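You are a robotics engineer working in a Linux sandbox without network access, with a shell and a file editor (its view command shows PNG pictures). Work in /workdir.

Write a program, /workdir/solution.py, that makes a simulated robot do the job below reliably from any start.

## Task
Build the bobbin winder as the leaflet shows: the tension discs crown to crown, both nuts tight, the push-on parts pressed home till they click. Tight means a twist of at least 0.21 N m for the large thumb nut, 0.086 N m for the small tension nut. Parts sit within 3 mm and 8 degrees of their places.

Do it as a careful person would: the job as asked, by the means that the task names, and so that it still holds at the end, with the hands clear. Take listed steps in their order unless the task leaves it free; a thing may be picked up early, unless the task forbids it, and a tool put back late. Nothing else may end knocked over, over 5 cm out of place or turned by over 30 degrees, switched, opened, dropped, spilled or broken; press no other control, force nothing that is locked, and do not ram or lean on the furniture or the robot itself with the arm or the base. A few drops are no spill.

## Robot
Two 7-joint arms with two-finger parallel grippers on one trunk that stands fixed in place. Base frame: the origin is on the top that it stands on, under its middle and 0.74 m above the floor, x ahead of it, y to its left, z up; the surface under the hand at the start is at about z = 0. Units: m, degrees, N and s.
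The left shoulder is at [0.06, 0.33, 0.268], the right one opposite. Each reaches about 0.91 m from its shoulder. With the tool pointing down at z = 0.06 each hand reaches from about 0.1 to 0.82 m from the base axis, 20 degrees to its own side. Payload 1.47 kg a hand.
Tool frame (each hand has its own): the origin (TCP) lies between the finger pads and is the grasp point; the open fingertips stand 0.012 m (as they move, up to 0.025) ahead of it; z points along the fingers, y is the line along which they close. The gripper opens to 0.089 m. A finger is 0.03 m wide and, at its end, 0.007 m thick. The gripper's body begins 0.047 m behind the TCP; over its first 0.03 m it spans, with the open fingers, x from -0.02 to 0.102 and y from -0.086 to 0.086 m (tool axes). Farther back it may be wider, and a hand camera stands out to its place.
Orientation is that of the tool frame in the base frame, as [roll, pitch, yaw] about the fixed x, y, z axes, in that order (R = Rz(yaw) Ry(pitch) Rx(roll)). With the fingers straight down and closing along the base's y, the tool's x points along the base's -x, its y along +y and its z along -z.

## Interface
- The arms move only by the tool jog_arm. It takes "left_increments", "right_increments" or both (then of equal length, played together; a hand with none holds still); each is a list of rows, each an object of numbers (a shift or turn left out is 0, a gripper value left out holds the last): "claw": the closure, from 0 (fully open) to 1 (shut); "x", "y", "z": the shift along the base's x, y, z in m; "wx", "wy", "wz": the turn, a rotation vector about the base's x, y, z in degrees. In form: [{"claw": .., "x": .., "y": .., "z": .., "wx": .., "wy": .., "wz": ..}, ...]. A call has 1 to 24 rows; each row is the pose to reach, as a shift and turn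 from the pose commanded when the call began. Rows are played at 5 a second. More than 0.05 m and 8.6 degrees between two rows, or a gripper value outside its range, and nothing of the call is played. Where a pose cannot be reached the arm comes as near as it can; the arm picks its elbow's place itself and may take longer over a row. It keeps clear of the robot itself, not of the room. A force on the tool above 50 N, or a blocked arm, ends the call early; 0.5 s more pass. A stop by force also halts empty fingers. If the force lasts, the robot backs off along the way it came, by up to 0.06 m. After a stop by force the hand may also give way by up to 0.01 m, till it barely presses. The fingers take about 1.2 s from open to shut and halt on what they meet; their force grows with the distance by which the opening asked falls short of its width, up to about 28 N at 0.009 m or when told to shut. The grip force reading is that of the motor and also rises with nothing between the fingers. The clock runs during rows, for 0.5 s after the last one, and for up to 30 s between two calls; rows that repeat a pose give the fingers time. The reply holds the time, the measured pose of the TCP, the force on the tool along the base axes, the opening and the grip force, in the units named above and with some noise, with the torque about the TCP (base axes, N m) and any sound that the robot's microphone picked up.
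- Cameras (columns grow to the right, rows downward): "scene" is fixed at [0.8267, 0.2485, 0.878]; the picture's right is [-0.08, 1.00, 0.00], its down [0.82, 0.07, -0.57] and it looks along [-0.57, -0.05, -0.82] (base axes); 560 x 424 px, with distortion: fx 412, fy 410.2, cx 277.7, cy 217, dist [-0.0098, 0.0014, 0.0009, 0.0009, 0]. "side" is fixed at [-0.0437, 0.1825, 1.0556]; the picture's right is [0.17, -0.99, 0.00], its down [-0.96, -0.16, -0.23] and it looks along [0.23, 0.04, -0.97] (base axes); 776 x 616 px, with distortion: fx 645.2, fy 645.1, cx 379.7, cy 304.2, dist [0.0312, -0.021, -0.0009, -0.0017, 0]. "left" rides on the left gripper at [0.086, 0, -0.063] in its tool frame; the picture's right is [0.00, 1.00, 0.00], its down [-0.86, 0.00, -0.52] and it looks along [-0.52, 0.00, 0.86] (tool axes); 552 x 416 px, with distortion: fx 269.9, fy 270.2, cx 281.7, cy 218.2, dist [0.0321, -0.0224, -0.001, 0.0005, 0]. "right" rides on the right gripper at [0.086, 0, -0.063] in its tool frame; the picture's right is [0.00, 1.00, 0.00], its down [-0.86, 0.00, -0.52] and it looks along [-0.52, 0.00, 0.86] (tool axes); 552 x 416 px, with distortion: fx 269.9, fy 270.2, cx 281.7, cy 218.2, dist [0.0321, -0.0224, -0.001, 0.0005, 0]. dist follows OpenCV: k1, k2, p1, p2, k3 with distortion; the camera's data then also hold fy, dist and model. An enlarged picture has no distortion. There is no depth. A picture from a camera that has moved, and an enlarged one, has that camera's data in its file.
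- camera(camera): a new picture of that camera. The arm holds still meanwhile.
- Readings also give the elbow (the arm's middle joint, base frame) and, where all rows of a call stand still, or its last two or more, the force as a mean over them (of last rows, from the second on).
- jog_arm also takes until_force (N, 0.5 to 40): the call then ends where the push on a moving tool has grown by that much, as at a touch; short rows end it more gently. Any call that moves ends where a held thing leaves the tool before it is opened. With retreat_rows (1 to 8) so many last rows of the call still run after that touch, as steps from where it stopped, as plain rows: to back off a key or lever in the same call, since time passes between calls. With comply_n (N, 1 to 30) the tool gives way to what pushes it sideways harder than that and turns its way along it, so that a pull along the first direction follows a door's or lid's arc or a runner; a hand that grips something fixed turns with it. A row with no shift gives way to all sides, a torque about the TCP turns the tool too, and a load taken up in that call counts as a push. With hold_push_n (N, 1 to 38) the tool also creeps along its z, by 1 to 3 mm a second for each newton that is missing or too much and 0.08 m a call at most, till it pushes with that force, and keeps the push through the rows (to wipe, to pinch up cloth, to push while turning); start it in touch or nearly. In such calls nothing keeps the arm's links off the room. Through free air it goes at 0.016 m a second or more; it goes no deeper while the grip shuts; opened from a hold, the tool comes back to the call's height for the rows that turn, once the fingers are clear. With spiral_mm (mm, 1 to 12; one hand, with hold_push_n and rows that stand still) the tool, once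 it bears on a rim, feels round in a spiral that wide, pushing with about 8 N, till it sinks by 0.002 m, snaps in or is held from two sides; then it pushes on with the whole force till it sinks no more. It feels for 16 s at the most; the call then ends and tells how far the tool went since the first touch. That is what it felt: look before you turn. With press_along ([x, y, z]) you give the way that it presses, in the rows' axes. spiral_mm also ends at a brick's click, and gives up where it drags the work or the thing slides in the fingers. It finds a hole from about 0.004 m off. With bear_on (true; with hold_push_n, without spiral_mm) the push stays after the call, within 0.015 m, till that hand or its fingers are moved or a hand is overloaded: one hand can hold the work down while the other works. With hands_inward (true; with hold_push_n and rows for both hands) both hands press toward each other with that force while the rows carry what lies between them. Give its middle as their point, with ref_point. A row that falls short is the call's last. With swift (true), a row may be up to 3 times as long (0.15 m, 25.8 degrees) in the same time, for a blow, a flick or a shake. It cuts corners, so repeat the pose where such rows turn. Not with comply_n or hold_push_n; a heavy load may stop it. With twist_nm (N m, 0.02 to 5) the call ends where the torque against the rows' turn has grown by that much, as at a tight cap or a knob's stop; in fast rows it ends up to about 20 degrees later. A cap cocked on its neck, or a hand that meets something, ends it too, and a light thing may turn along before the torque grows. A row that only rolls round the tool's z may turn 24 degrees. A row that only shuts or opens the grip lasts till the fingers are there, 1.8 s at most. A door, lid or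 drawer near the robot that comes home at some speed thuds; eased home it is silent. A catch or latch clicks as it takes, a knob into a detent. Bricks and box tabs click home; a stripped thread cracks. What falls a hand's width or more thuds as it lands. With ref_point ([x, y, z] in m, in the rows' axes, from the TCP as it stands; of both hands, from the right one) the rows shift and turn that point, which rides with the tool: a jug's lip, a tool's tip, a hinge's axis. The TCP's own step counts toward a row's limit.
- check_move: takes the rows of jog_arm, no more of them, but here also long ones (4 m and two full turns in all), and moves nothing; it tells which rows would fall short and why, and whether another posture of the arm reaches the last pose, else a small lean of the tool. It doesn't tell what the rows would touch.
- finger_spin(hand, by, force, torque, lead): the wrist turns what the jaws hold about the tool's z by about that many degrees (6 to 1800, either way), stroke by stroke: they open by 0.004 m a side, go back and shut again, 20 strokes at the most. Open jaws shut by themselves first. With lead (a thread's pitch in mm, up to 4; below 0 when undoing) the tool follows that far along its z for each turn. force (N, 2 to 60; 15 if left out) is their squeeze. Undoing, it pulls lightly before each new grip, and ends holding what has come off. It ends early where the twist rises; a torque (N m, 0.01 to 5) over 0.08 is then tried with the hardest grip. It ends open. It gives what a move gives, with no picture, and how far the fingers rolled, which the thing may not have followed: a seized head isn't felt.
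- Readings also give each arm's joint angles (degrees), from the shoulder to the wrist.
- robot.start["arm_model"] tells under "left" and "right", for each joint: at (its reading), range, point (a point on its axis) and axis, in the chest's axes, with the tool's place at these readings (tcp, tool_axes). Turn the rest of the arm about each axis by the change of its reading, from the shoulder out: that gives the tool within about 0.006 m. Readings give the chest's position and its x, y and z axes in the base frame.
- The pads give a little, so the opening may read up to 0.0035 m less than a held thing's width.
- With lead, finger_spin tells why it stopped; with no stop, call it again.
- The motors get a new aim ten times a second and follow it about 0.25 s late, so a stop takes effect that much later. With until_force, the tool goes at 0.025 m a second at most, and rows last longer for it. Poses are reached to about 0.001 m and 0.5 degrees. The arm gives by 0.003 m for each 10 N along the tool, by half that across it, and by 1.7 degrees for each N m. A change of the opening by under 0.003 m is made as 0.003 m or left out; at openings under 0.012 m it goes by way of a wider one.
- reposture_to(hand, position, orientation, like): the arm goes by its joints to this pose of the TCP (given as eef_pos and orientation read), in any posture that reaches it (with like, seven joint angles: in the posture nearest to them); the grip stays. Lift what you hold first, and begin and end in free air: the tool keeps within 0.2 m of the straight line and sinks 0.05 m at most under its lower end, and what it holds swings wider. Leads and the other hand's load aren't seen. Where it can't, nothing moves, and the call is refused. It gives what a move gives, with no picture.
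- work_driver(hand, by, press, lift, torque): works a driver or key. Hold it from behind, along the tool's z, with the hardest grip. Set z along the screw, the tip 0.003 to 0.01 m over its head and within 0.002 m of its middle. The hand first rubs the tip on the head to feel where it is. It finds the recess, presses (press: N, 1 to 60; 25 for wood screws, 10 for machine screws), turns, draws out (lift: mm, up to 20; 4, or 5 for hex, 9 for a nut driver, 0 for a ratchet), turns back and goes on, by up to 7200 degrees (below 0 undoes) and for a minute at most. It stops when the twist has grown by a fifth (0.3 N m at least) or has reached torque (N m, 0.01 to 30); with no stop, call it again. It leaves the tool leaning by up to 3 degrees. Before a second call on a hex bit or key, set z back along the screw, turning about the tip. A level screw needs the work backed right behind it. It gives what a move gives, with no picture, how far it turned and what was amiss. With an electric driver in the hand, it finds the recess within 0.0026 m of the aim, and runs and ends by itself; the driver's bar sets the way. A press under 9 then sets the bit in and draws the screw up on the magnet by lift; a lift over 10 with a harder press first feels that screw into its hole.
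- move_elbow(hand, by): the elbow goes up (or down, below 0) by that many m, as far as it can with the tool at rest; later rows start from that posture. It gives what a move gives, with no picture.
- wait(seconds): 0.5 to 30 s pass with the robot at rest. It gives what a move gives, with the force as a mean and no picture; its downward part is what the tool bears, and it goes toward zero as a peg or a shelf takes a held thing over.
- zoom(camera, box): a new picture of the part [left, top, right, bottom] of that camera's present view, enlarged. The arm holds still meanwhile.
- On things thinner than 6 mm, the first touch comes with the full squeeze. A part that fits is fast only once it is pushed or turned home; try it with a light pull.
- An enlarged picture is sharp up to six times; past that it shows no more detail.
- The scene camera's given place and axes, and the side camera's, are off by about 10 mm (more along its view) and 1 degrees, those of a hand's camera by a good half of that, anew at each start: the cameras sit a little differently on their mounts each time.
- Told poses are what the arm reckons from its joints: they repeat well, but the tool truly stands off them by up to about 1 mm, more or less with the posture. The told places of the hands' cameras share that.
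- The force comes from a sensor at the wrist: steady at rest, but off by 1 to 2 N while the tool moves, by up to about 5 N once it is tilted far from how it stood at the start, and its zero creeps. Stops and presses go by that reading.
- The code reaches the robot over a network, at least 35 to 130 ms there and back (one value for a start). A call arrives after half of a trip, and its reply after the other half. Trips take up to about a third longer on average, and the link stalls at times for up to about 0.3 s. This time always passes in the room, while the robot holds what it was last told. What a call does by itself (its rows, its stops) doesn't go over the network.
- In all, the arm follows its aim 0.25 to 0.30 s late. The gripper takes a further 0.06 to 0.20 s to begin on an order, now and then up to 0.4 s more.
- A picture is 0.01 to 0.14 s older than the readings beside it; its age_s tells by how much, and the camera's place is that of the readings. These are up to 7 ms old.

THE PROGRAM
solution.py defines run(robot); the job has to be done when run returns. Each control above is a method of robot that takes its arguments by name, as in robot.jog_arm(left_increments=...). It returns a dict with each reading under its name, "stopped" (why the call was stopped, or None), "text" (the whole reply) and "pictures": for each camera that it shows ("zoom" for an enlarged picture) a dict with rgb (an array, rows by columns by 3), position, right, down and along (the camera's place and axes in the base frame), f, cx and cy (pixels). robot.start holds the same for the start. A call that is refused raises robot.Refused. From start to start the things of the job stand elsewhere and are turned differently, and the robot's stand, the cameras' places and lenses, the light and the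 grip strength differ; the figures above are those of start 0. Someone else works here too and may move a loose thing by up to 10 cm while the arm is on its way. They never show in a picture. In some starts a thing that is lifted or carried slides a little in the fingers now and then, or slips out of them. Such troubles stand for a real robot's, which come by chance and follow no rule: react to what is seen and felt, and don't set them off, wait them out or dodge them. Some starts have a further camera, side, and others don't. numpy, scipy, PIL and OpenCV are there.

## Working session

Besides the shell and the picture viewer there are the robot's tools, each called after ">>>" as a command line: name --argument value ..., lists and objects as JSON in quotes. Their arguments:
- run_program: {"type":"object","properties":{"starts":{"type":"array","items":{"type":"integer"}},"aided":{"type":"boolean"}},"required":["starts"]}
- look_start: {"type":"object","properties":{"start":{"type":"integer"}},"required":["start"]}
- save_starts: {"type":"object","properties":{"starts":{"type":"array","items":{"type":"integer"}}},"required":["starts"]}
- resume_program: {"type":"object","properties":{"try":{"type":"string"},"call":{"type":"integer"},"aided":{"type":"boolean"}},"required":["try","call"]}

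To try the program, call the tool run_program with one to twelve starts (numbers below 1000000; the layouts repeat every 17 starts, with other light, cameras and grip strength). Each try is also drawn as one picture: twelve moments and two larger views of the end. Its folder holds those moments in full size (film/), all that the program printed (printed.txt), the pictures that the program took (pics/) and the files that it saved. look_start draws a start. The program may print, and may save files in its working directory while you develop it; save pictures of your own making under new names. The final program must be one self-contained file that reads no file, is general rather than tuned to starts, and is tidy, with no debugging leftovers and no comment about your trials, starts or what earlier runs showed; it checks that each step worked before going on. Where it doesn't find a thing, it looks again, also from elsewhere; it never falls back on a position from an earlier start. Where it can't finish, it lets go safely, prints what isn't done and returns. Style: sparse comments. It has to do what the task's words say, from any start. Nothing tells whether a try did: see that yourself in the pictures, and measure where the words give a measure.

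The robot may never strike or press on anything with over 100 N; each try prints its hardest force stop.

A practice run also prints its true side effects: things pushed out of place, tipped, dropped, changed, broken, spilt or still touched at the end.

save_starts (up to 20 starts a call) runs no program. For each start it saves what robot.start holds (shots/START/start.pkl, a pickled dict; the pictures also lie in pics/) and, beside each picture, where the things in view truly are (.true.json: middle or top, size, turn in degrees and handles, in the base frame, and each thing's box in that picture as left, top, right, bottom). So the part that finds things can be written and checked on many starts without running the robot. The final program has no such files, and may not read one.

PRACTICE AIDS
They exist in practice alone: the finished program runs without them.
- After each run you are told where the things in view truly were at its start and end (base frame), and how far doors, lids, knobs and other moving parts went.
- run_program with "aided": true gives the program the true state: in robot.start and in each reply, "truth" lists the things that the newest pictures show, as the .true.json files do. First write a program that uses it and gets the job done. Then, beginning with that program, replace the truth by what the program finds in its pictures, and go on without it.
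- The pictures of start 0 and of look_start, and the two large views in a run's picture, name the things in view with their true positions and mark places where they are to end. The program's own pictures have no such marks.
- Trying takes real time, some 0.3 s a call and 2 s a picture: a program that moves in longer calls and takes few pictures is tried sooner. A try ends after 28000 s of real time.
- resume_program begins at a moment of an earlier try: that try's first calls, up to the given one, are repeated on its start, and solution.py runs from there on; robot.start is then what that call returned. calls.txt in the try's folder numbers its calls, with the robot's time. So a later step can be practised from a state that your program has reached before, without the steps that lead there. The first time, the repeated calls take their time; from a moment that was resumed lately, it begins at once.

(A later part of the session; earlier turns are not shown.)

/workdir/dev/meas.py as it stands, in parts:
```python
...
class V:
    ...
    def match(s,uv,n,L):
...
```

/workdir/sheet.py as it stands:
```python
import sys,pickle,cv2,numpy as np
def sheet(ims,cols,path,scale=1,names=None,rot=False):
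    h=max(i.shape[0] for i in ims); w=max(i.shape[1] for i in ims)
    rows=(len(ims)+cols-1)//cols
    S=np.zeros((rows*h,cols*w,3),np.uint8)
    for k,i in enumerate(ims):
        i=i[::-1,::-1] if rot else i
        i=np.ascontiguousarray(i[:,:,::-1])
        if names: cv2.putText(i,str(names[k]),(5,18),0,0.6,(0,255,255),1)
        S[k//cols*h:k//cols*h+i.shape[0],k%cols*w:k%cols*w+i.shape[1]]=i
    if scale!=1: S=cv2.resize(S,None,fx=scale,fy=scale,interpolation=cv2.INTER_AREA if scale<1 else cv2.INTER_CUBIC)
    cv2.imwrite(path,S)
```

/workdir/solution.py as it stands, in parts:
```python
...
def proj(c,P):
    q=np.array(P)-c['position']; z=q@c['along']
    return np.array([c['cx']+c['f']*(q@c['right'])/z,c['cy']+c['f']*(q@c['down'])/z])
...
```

View /workdir/v/a.png

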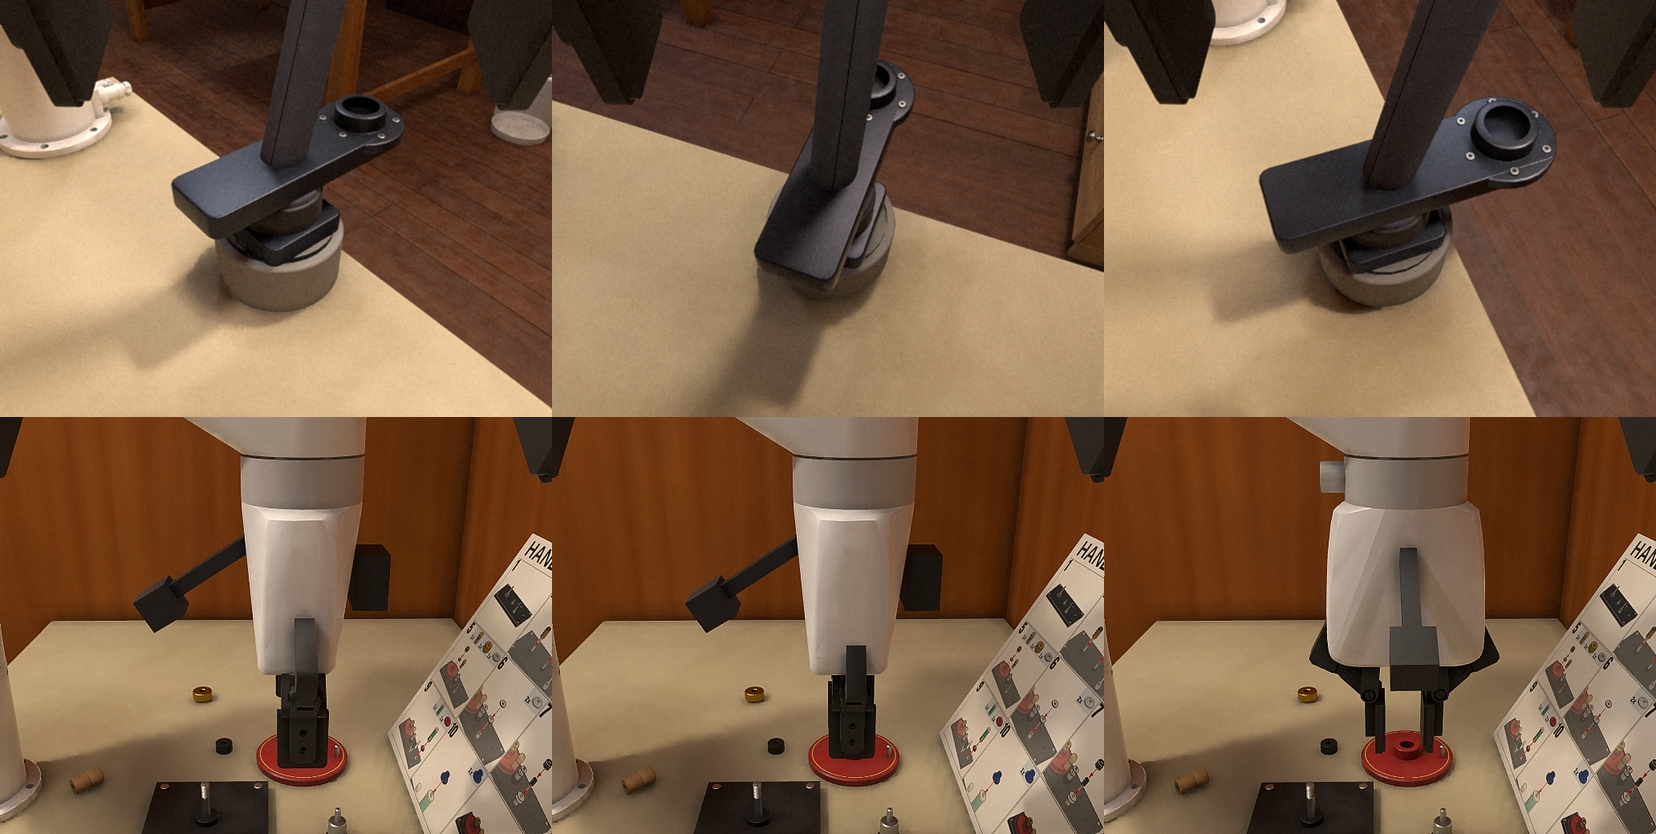

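```bash
cd /workdir && cat > src/00_head.py <<'E'
"""Builds the hand bobbin winder. Lengths are in mm, angles in degrees, poses are 4x4 frames."""
from collections import namedtuple

import cv2
import numpy as np
from scipy.optimize import linear_sum_assignment
from scipy.spatial.transform import Rotation

X, Y, Z = np.eye(3)


class Trouble(Exception):
    """A step did not work out."""


class Dropped(Trouble):
    """The part is no longer between the fingers."""


def frame(at=(0, 0, 0), turn=(0, 0, 0)):
    pose = np.eye(4)
    pose[:3, :3] = Rotation.from_rotvec(np.array(turn, float), degrees=True).as_matrix()
    pose[:3, 3] = at
    return pose


def moved(pose, shift):
    return frame(shift) @ pose


def apply(pose, points):
    return np.asarray(points, float) @ pose[:3, :3].T + pose[:3, 3]


def inverse(pose):
    return np.linalg.inv(pose)


def place_of(pose):
    return pose[..., :3, 3]


def axis_of(pose):
    return pose[..., :3, 2]


def norm(vectors):
    return np.linalg.norm(vectors, axis=-1)


def unit(vectors):
    return vectors / (norm(vectors)[..., None] + 1e-12)


def turn_between(start, end):
    return Rotation.from_matrix(end[:3, :3] @ start[:3, :3].T).as_rotvec(degrees=True)


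def angle_between(a, b):
    return np.degrees(np.arctan2(norm(np.cross(a, b)), np.dot(a, b)))


def heading(vector):
    return np.degrees(np.arctan2(vector[1], vector[0]))


def pointing(at, axis):
    """The frame at a place whose z is brought onto an axis by the shortest turn."""
    pivot = np.cross(Z, axis)
    return frame(at, (unit(pivot) if norm(pivot) > 1e-9 else X) * angle_between(Z, axis))
E
cat > src/10_vision.py <<'E'


# ---------------------------------------------------------------- seeing

CAMERA_AT = np.array([86.0, 0, -63])
CAMERA_AXES = np.array([[0, 1, 0], [-0.8558, 0, -0.5173], [-0.5173, 0, 0.8558]]).T
FINGER_HALF_WIDTH = 15


def tip_reach(width):
    """How far the fingertips stand ahead of the TCP at this opening."""
    return np.sqrt(55 ** 2 - (width / 2 - 9) ** 2) - 29.7


class Solid:
    """A body of revolution, given by its outline in (radius, height), counterclockwise."""
    GRAIN = 0.1

    def __init__(self, outline):
        self.outline = np.array(outline, float)
        self.radius, self.height = self.outline.max(0)
        self.sides = np.roll(self.outline, -1, 0) - self.outline
        self.normals = unit(self.sides[:, ::-1] * [1, -1])
        mask = np.zeros((int(self.height / self.GRAIN) + 9, int(self.radius / self.GRAIN) + 5), np.uint8)
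        cv2.fillPoly(mask, [np.round(self.outline / self.GRAIN + [0, 4]).astype(np.int32)], 1)
        self.mask = cv2.erode(mask, np.ones((3, 3), np.uint8)) > 0

    def edges(self, eye):
        """Points, tangents and lengths of the rims and silhouettes that face an eye."""
        found = []
        for i, (r, z) in enumerate(self.outline):
            before, after, side = self.normals[i - 1], self.normals[i], self.sides[i]
            if r > 0.1:
                count = int(np.clip(4 * r, 24, 96))
                angles = np.arange(count) * 2 * np.pi / count
                out = np.c_[np.cos(angles), np.sin(angles), 0 * angles]
                rim = r * out + z * Z
                front = [((eye - rim) * (n[0] * out + n[1] * Z)).sum(1) > 0 for n in (before, after)]
                crease = 0.4 * (before @ after < 0.85)
                weight = (front[0] != front[1]) + crease * (front[0] & front[1])
                found.append((rim, np.cross(Z, out), weight * 2 * np.pi * r / count))
            cosine = (after[0] * r + after[1] * (z - eye[2])) / (after[0] * np.hypot(*eye[:2]) + 1e-9)
            if abs(cosine) < 1 and r + side[0] / 2 > 0.1:
                count = int(norm(side) / 1.5) + 1
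                line = self.outline[i] + (np.arange(count)[:, None] + 0.5) / count * side
                for angle in np.arctan2(eye[1], eye[0]) + np.arccos(cosine) * np.array([-1, 1]):
                    plane = np.array([[np.cos(angle), np.sin(angle), 0], Z])
                    found.append((line @ plane, np.tile(unit(side) @ plane, (count, 1)),
                                  np.full(count, norm(side) / count)))
        points, tangents, weights = (np.concatenate(part) for part in zip(*found))
        keep = np.flatnonzero(weights > 0)
        keep = keep[~self.blocks(points[keep], eye)]
        return points[keep], tangents[keep], weights[keep]

    def blocks(self, points, eye):
        """Whether the body lies between each point and the eye."""
        rays = unit(eye - points)
        nearest = ((self.height / 2 * Z - points) * rays).sum(1)
        span = np.hypot(self.radius, self.height / 2)
        first = np.maximum(nearest - span, 0.4)
        steps = first[:, None] + np.maximum(nearest + span - first, 0)[:, None] * np.linspace(0, 1, 80)
        x, y, z = (points.T[..., None] + rays.T[..., None] * steps) / self.GRAIN
        rows = np.clip(z + 4.5, 0, self.mask.shape[0] - 1).astype(int)
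        columns = np.minimum(np.sqrt(x * x + y * y) + 0.5, self.mask.shape[1] - 1).astype(int)
        return self.mask[rows, columns].any(1)


class View:
    """A pinhole picture; of a hand camera also with the tool's pose and opening."""

    def __init__(self, picture, mount=np.eye(4), tool=None, width=None):
        self.rgb = np.asarray(picture['rgb'], np.float32)
        self.smooth = cv2.GaussianBlur(self.rgb, (0, 0), 0.9)
        self.f, self.centre = picture['f'], np.array([picture['cx'], picture['cy']])
        self.size = np.array(self.rgb.shape[1::-1])
        self.told = frame(1000 * np.asarray(picture['position']))
        axes = np.c_[picture['right'], picture['down'], picture['along']]
        self.told[:3, :3] = Rotation.from_matrix(axes).as_matrix()
        self.pose, self.tool, self.width = self.told @ mount, tool, width
        self.eye = place_of(self.pose)

    def pixels(self, local):
        return local[..., :2] / np.maximum(local[..., 2:], 1) * self.f + self.centre

    def project(self, points):
        return self.pixels(apply(inverse(self.pose), points))

    def on_level(self, pixel, z):
        ray = self.pose[:3, :3] @ np.r_[(pixel - self.centre) / self.f, 1]
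        return self.eye + ray * (z - self.eye[2]) / min(ray[2], -1e-3)

    def scale_at(self, point):
        return self.f / apply(inverse(self.pose), point)[2]

    def shows(self, points):
        """Whether the points lie in the picture and not behind the camera's own fingers."""
        pixels = self.project(points)
        shown = ((pixels > 3) & (pixels < self.size - 4)).all(-1)
        if self.tool is not None:
            rays = apply(inverse(self.tool), points) - CAMERA_AT
            for x in np.linspace(-1, 1, 3) * FINGER_HALF_WIDTH:
                share = (x - CAMERA_AT[0]) / np.minimum(rays[..., 0], -1e-6)
                at = CAMERA_AT + share[..., None] * rays
                shown &= ~((share < 1) & (abs(at[..., 1]) > self.width / 2 + 1.5)
                           & (abs(at[..., 1]) < self.width / 2 + 14 + np.maximum(-at[..., 2], 0))
                           & (at[..., 2] < tip_reach(self.width) + 1))
        return shown

    def sample(self, pixels):
        grid = pixels.reshape(len(pixels), -1, 2).astype(np.float32)
        colours = cv2.remap(self.smooth, grid[..., 0], grid[..., 1], cv2.INTER_CUBIC, borderMode=cv2.BORDER_REPLICATE)
        return np.maximum(colours, 0).reshape(*pixels.shape[:-1], 3)

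    def edge_offsets(self, pixels, normals, reach):
        """Along each normal, the offset of the likeliest edge and how clear that edge is."""
        steps = np.arange(-reach - 1, reach + 1.01, 0.5)
        along = normals[:, ::-1] * [-1, 1]
        grid = (pixels[:, None, None] + steps[:, None, None] * normals[:, None, None]
                + np.array([-1.5, 0, 1.5])[:, None] * along[:, None, None])
        colours = self.sample(grid).mean(2)
        slope = norm(colours[:, 2:] - colours[:, :-2]) / (colours.mean((1, 2))[:, None] + 20)
        peak = (slope[:, 1:-1] >= slope[:, 2:]) & (slope[:, 1:-1] > slope[:, :-2])
        steps = steps[2:-2]
        best = (np.sqrt(slope[:, 1:-1]) * peak * np.exp(-0.5 * (steps / (0.6 * reach)) ** 2)).argmax(1)
        rows = np.arange(len(pixels))
        a, b, c = (slope[rows, best + k] for k in range(3))
        offsets = steps[best] + 0.5 * np.clip(0.5 * (a - c) / np.minimum(a - 2 * b + c, -1e-9), -1, 1)
        return offsets, np.clip((b - 0.03) / 0.06, 0, 1) * peak[rows, best]

    def outline(self, solid, pose, others=()):
        """The visible edges of a body: its own points, their pixels, normals and lengths."""
        points, tangents, weights = solid.edges(apply(inverse(pose), self.eye))
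        world = apply(pose, points)
        keep = self.shows(world)
        for other, other_pose in others:
            back = inverse(other_pose)
            keep[keep] = ~other.blocks(apply(back, world[keep]), apply(back, self.eye))
        pixels = self.project(world[keep])
        along = unit(self.project(apply(pose, points + 0.1 * tangents)[keep]) - pixels)
        return points[keep], pixels, along[:, ::-1] * [-1, 1], weights[keep]

    def support(self, solid, pose, others=(), slack=0.25):
        """The share of a body's outline that lies on edges, and the outline's length."""
        _, pixels, normals, weights = self.outline(solid, pose, others)
        if len(pixels) < 8:
            return 0.0, 0.0
        reach = max(1.2, slack * self.scale_at(place_of(pose)))
        offsets, clear = self.edge_offsets(pixels, normals, np.ceil(2 * reach))
        return float((weights * clear) @ (abs(offsets) < reach) / weights.sum()), float(weights.sum())

    def from_above(self, base, us, vs, z=0):
        """The picture laid onto a level, on a grid of a frame, and where the picture shows that level."""
        grid = apply(base, np.dstack([*np.meshgrid(us, vs), np.zeros((len(vs), len(us)))]))
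        grid[..., 2] = z
        return self.sample(self.project(grid)), self.shows(grid)


def fit(bodies, start, sigma, reaches, others=()):
    """Moves the parameters x till the outlines of bodies(x) = [(view, solid, pose), ...] lie on edges."""
    start, x = np.array(start, float), np.array(start, float)
    prior = np.diag(1 / np.array(sigma, float) ** 2)
    for reach in reaches:
        matches, listed = [], bodies(x)
        for index, (view, solid, pose) in enumerate(listed):
            near = [(s, p) for v, s, p in listed if v is view and p is not pose] + list(others)
            near = [(s, p) for s, p in near if norm(place_of(p - pose)[:2]) < s.radius + solid.radius + s.height]
            points, pixels, normals, weights = view.outline(solid, pose, near)
            if len(points):
                scale = view.scale_at(place_of(pose))
                span = max(2.5, np.ceil(reach * scale))
                offsets, clear = view.edge_offsets(pixels, normals, span)
                matches.append((index, points, normals, pixels + normals * offsets[:, None],
                                weights * clear, np.full(len(points), span)))
        if not matches:
            break

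        def misses(values):
            now = bodies(values)
            return np.concatenate([((now[i][0].project(apply(now[i][2], points)) - goal) * normals).sum(1)
                                   for i, points, normals, goal, _, _ in matches])

        weights, spans = (np.concatenate([match[k] for match in matches]) for k in (4, 5))
        miss = misses(x)
        slopes = np.array([(misses(x + 1e-3 * e) - miss) / 1e-3 for e in np.eye(len(x))]).T
        step = np.zeros(len(x))
        for _ in range(8):
            trust = 2 * weights / spans ** 2 / (1 + ((miss + slopes @ step) / (0.35 * spans)) ** 2) ** 2
            step = -np.linalg.solve(slopes.T @ (slopes * trust[:, None]) + prior,
                                    slopes.T @ (trust * miss) + prior @ (x - start))
        x = x + step
    return x


def find_dark_rectangle(view, length, width, z):
    """The pose of the best rectangle that is darker than its surroundings, and its contrast."""
    grain, half = 3, 230
    middle = view.on_level(view.size / 2, z)
    steps = np.arange(-half, half + 1) * grain
    image, shown = view.from_above(frame(middle), steps, steps, z)
    light = np.log(image[..., :2].mean(2) + 8).astype(np.float32)
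    light[~shown] = np.nan
    a, b = round(length / 2 / grain), round(width / 2 / grain)
    best = (-1, None)
    for yaw in np.arange(0, 180, 2.0):
        warp = cv2.getRotationMatrix2D((half, half), yaw, 1)
        turned = cv2.warpAffine(light, warp, light.shape, borderValue=np.nan)
        score = 0
        for axis, offset, box in ((1, a, (1, 2 * b)), (0, b, (2 * a, 1))):
            for side in (-1, 1):
                rise = np.roll(turned, -side * (offset + 3), axis) - np.roll(turned, -side * (offset - 2), axis)
                score = score + cv2.blur(np.nan_to_num(np.clip(rise, -0.2, 0.5)), box) * (1 if axis else 1.5)
        score = cv2.GaussianBlur(score / 2.5, (0, 0), 1.5)
        row, column = np.unravel_index(score.argmax(), score.shape)
        if score[row, column] > best[0]:
            pose = frame(middle, yaw * Z) @ frame((steps[column], steps[row], 0))
            best = (float(score[row, column]), pose)
    return best[::-1]
E
cat > dev/load.py <<'E'
import glob,sys,pickle,json,time,os
sys.path.insert(0,'/workdir')
from sheet import sheet
exec(compile(''.join(open(f).read() for f in sorted(glob.glob('/workdir/src/[0-9]*.py'))),'solution.py','exec'))
np.set_printoptions(precision=2,suppress=True,linewidth=160)
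def shot(i): return pickle.load(open(f'/workdir/shots/{i}/start.pkl','rb'))
def truth(i):
    out=[]
    for f in sorted(glob.glob(f'/workdir/shots/{i}/pics/*.true.json')):
        for t in json.load(open(f))['things']:
            if not any(o['name']==t['name'] and o['centre']==t['centre'] for o in out): out.append(t)
    return out
def draw(view,bodies,im=None,col=(0,255,0)):
    im=view.rgb.astype(np.uint8).copy() if im is None else im
    for s,p in bodies:
        for u in view.outline(s,p,[(a,b) for a,b in bodies if b is not p])[1]:
            cv2.circle(im,(int(u[0]*16),int(u[1]*16)),8,col,-1,cv2.LINE_AA,4)
    return im
E
cat > dev/t_plate.py <<'E'
from load import *
out={}
for i in range(17):
    s=shot(i); res=[]
    t=time.time()
    for c,p in s['pictures'].items():
        v=View(p); pose,sc=find_dark_rectangle(v,266,120,12); res.append((sc,c,pose))
    res.sort(key=lambda r:-r[0])
    print(i,round(time.time()-t,1),[(c,round(sc,2),place_of(p)[:2].round().tolist(),round(heading(p[:3,0]))) for sc,c,p in res])
    out[i]=res[0][2]
pickle.dump(out,open('plates.pkl','wb'))
E
cd dev && python3 t_plate.py
```

```text
0 1.4 [('side', 0.85, [332.0, 162.0], 44), ('scene', 0.71, [351.0, 153.0], 46), ('left', 0.58, [338.0, 168.0], 46), ('right', 0.45, [866.0, 176.0], 122)]
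1 1.3 [('scene', 0.86, [338.0, 181.0], 44), ('side', 0.72, [334.0, 175.0], 44), ('left', 0.63, [331.0, 165.0], 44), ('right', 0.46, [1146.0, 367.0], 28)]
2 1.3 [('scene', 0.91, [283.0, 155.0], 44), ('side', 0.74, [329.0, 160.0], 44), ('right', 0.54, [326.0, 162.0], 46), ('left', 0.42, [330.0, 170.0], 44)]
3 1.3 [('scene', 0.93, [302.0, 185.0], 90), ('side', 0.85, [310.0, 198.0], 88), ('left', 0.71, [317.0, 199.0], 90), ('right', 0.49, [777.0, 206.0], 38)]
4 1.3 [('scene', 0.65, [116.0, 167.0], 90), ('side', 0.57, [101.0, 131.0], 92), ('right', 0.47, [1260.0, -400.0], 176), ('left', 0.46, [665.0, 462.0], 6)]
5 1.3 [('scene', 0.89, [244.0, 103.0], 44), ('side', 0.85, [267.0, 90.0], 44), ('right', 0.56, [1155.0, 167.0], 12), ('left', 0.46, [904.0, 422.0], 36)]
6 1.3 [('scene', 0.92, [317.0, 207.0], 90), ('right', 0.52, [920.0, 342.0], 4), ('side', 0.5, [312.0, 208.0], 90), ('left', 0.5, [795.0, 546.0], 94)]
7 1.3 [('side', 0.89, [267.0, 95.0], 46), ('scene', 0.85, [256.0, 106.0], 46), ('right', 0.64, [1103.0, 442.0], 8), ('left', 0.51, [861.0, 639.0], 38)]
8 1.3 [('side', 0.86, [333.0, 159.0], 44), ('scene', 0.83, [325.0, 159.0], 44), ('left', 0.65, [324.0, 166.0], 46), ('right', 0.46, [950.0, 372.0], 28)]
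9 1.3 [('scene', 0.93, [328.0, 163.0], 44), ('left', 0.86, [331.0, 163.0], 46), ('side', 0.66, [341.0, 163.0], 44), ('right', 0.51, [333.0, 176.0], 46)]
10 1.3 [('side', 0.85, [258.0, 200.0], 92), ('scene', 0.83, [260.0, 183.0], 90), ('right', 0.5, [1086.0, -346.0], 164), ('left', 0.49, [865.0, 221.0], 158)]
11 1.4 [('side', 0.84, [262.0, 191.0], 90), ('scene', 0.66, [297.0, 223.0], 88), ('left', 0.53, [834.0, 197.0], 90), ('right', 0.46, [813.0, 179.0], 36)]
12 1.4 [('scene', 0.83, [331.0, 169.0], 44), ('side', 0.58, [226.0, 175.0], 130), ('left', 0.48, [890.0, 701.0], 24), ('right', 0.44, [922.0, 210.0], 36)]
13 1.4 [('scene', 0.88, [219.0, 194.0], 90), ('side', 0.85, [205.0, 189.0], 90), ('left', 0.55, [1095.0, -101.0], 166), ('right', 0.53, [1112.0, 297.0], 18)]
14 1.4 [('scene', 0.73, [302.0, 143.0], 46), ('side', 0.5, [324.0, 155.0], 46), ('left', 0.48, [331.0, 165.0], 46), ('right', 0.46, [1131.0, 401.0], 30)]
15 1.4 [('side', 0.84, [326.0, 181.0], 44), ('scene', 0.68, [344.0, 126.0], 46), ('right', 0.55, [339.0, 170.0], 46), ('left', 0.55, [328.0, 172.0], 46)]
16 1.4 [('scene', 0.77, [358.0, 186.0], 44), ('left', 0.64, [331.0, 173.0], 46), ('right', 0.47, [923.0, 343.0], 26), ('side', 0.45, [884.0, 61.0], 44)]
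```

```bash
cd /workdir/dev && cat > t_lay.py <<'E'
from load import *
import PIL.Image
P=pickle.load(open('plates.pkl','rb'))
ims=[]
for i in range(17):
    p=P[i]
    if (-place_of(p))@p[:3,1]>0: p=p@frame(turn=180*Z)
    b=inverse(p); s=shot(i)
    T=truth(i)
    print(i,'mast',apply(b,[0,0,0])[:2].round(),'L',apply(b,[60,330,0])[:2].round(),'R',apply(b,[60,-330,0])[:2].round(),'axle-L',round(norm(apply(p,[-70,0,0])[:2]-[60,330])),'axle-R',round(norm(apply(p,[-70,0,0])[:2]-[60,-330])),
     {t['name'].split()[-1]:tuple(int(k) for k in apply(b,np.array(t['centre'])*1000)[:2]) for t in T if t['foot_top_z'][0]<0.003})
    v=View(s['pictures']['side' if i not in (12,16,6) else 'scene'])
    im,sh=v.from_above(p,np.arange(-650,650,3.),np.arange(450,-400,-3.),0)
    ims.append((im*sh[...,None]).clip(0,255).astype(np.uint8))
sheet(ims,4,'/workdir/v/a.png',names=list(range(17)))
E
python3 t_lay.py
```

```text
0 mast [ 351. -114.] L [  79. -310.] R [537. 165.] axle-L 344 axle-R 629 {'bush': (-179, -203), 'wheel': (-329, 70), 'spindle': (-179, -35), 'bobbin': (-232, -131), 'spool': (430, 24), 'nut': (-354, -115), 'knob': (-113, 117), 'post': (110, 80)}
1 mast [ 369. -105.] L [  96. -300.] R [555. 174.] axle-L 343 axle-R 649 {'bush': (-168, -155), 'wheel': (-219, 100), 'spindle': (-378, -61), 'bobbin': (81, 164), 'spool': (-71, 147), 'nut': (-126, -110), 'knob': (-204, -232), 'post': (287, -217)}
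2 mast [311. -85.] L [  39. -281.] R [497. 194.] axle-L 301 axle-R 599 {'bush': (-112, -57), 'wheel': (-361, -115), 'spindle': (-188, -31), 'bobbin': (-133, 95), 'spool': (104, -146), 'nut': (-198, 190), 'knob': (-198, 45), 'post': (359, 40)}
3 mast [ 185. -302.] L [-145. -242.] R [ 515. -242.] axle-L 254 axle-R 633 {'bush': (62, 114), 'wheel': (-208, 114), 'spindle': (-69, 142), 'bobbin': (5, 198), 'spool': (95, 186), 'nut': (-231, 19), 'knob': (-156, -128), 'post': (225, 156)}
4 mast [ 167. -116.] L [-163.  -56.] R [497. -56.] axle-L 108 axle-R 570 {'bush': (-249, 72), 'wheel': (34, 121), 'bobbin': (-244, 123), 'spool': (194, 174), 'nut': (-134, 145), 'knob': (-287, -41), 'post': (307, -163)}
5 mast [247. -95.] L [ -26. -291.] R [433. 184.] axle-L 294 axle-R 535 {'bush': (-4, 89), 'wheel': (-321, 180), 'spindle': (-260, 16), 'bobbin': (-18, 135), 'spool': (278, 157), 'nut': (-217, -66), 'knob': (-119, -198), 'post': (354, -51)}
6 mast [ 207. -317.] L [-123. -257.] R [ 537. -257.] axle-L 262 axle-R 659 {'bush': (-392, 82), 'wheel': (-208, 97), 'spindle': (8, 133), 'bobbin': (-49, -89), 'spool': (111, -185), 'nut': (-281, -61), 'knob': (-168, -53), 'post': (86, -103)}
7 mast [ 254. -126.] L [ -25. -312.] R [450. 147.] axle-L 315 axle-R 540 {'bush': (-207, -10), 'wheel': (-155, 122), 'spindle': (-283, 90), 'bobbin': (-168, -181), 'spool': (-10, 119), 'nut': (-120, -141), 'knob': (-261, -178), 'post': (152, -199)}
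8 mast [ 350. -117.] L [  77. -313.] R [536. 162.] axle-L 345 axle-R 627 {'bush': (128, -112), 'wheel': (-294, 168), 'spindle': (-221, -261), 'bobbin': (-120, 86), 'spool': (78, 140), 'nut': (-175, 86), 'knob': (-249, -44), 'post': (107, 87)}
9 mast [ 349. -111.] L [  77. -306.] R [535. 168.] axle-L 340 axle-R 628 {'bush': (-105, 136), 'wheel': (-415, -133), 'spindle': (-85, -133), 'bobbin': (-66, 158), 'spool': (367, 58), 'nut': (-199, 17), 'knob': (53, -136), 'post': (76, 86)}
10 mast [ 190. -265.] L [-137. -193.] R [ 522. -216.] axle-L 205 axle-R 631 {'bush': (-325, -80), 'wheel': (-190, 48), 'spindle': (-8, 100), 'bobbin': (-52, -113), 'spool': (47, -195), 'nut': (-282, 159), 'knob': (-313, -14), 'post': (215, 257)}
11 mast [ 191. -262.] L [-139. -202.] R [ 521. -202.] axle-L 213 axle-R 625 {'bush': (-225, 46), 'wheel': (-115, 124), 'spindle': (75, 132), 'bobbin': (-229, 86), 'spool': (324, -122), 'nut': (-179, -56), 'knob': (-18, -172), 'post': (22, -91)}
12 mast [ 355. -108.] L [  83. -304.] R [541. 171.] axle-L 340 axle-R 635 {'bush': (-151, -199), 'wheel': (-6, 124), 'spindle': (88, -115), 'bobbin': (-40, -72), 'spool': (209, 140), 'nut': (-206, 138), 'knob': (-24, -121), 'post': (107, 167)}
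13 mast [ 194. -219.] L [-136. -159.] R [ 524. -159.] axle-L 172 axle-R 615 {'bush': (8, 139), 'wheel': (-205, 85), 'spindle': (-47, 120), 'bobbin': (-346, 84), 'spool': (122, 105), 'nut': (8, -107), 'post': (73, 161)}
14 mast [ 313. -118.] L [  34. -304.] R [509. 154.] axle-L 322 axle-R 599 {'bush': (-415, -68), 'wheel': (-379, 216), 'spindle': (-342, 57), 'bobbin': (-211, -14), 'spool': (353, 119), 'nut': (-240, -194), 'knob': (-259, 74), 'post': (70, 96)}
15 mast [360. -96.] L [  88. -292.] R [546. 183.] axle-L 332 axle-R 643 {'bush': (-57, 157), 'wheel': (-211, 106), 'spindle': (112, -96), 'bobbin': (-97, -98), 'spool': (248, 197), 'nut': (-357, 20), 'knob': (-11, -163), 'post': (-55, 121)}
16 mast [ 387. -115.] L [ 114. -311.] R [573. 164.] axle-L 362 axle-R 663 {'bush': (-167, 8), 'wheel': (-152, 124), 'spindle': (-183, -43), 'bobbin': (-240, 19), 'spool': (15, 153), 'nut': (-50, -120), 'knob': (3, -140), 'post': (50, 73)}
```

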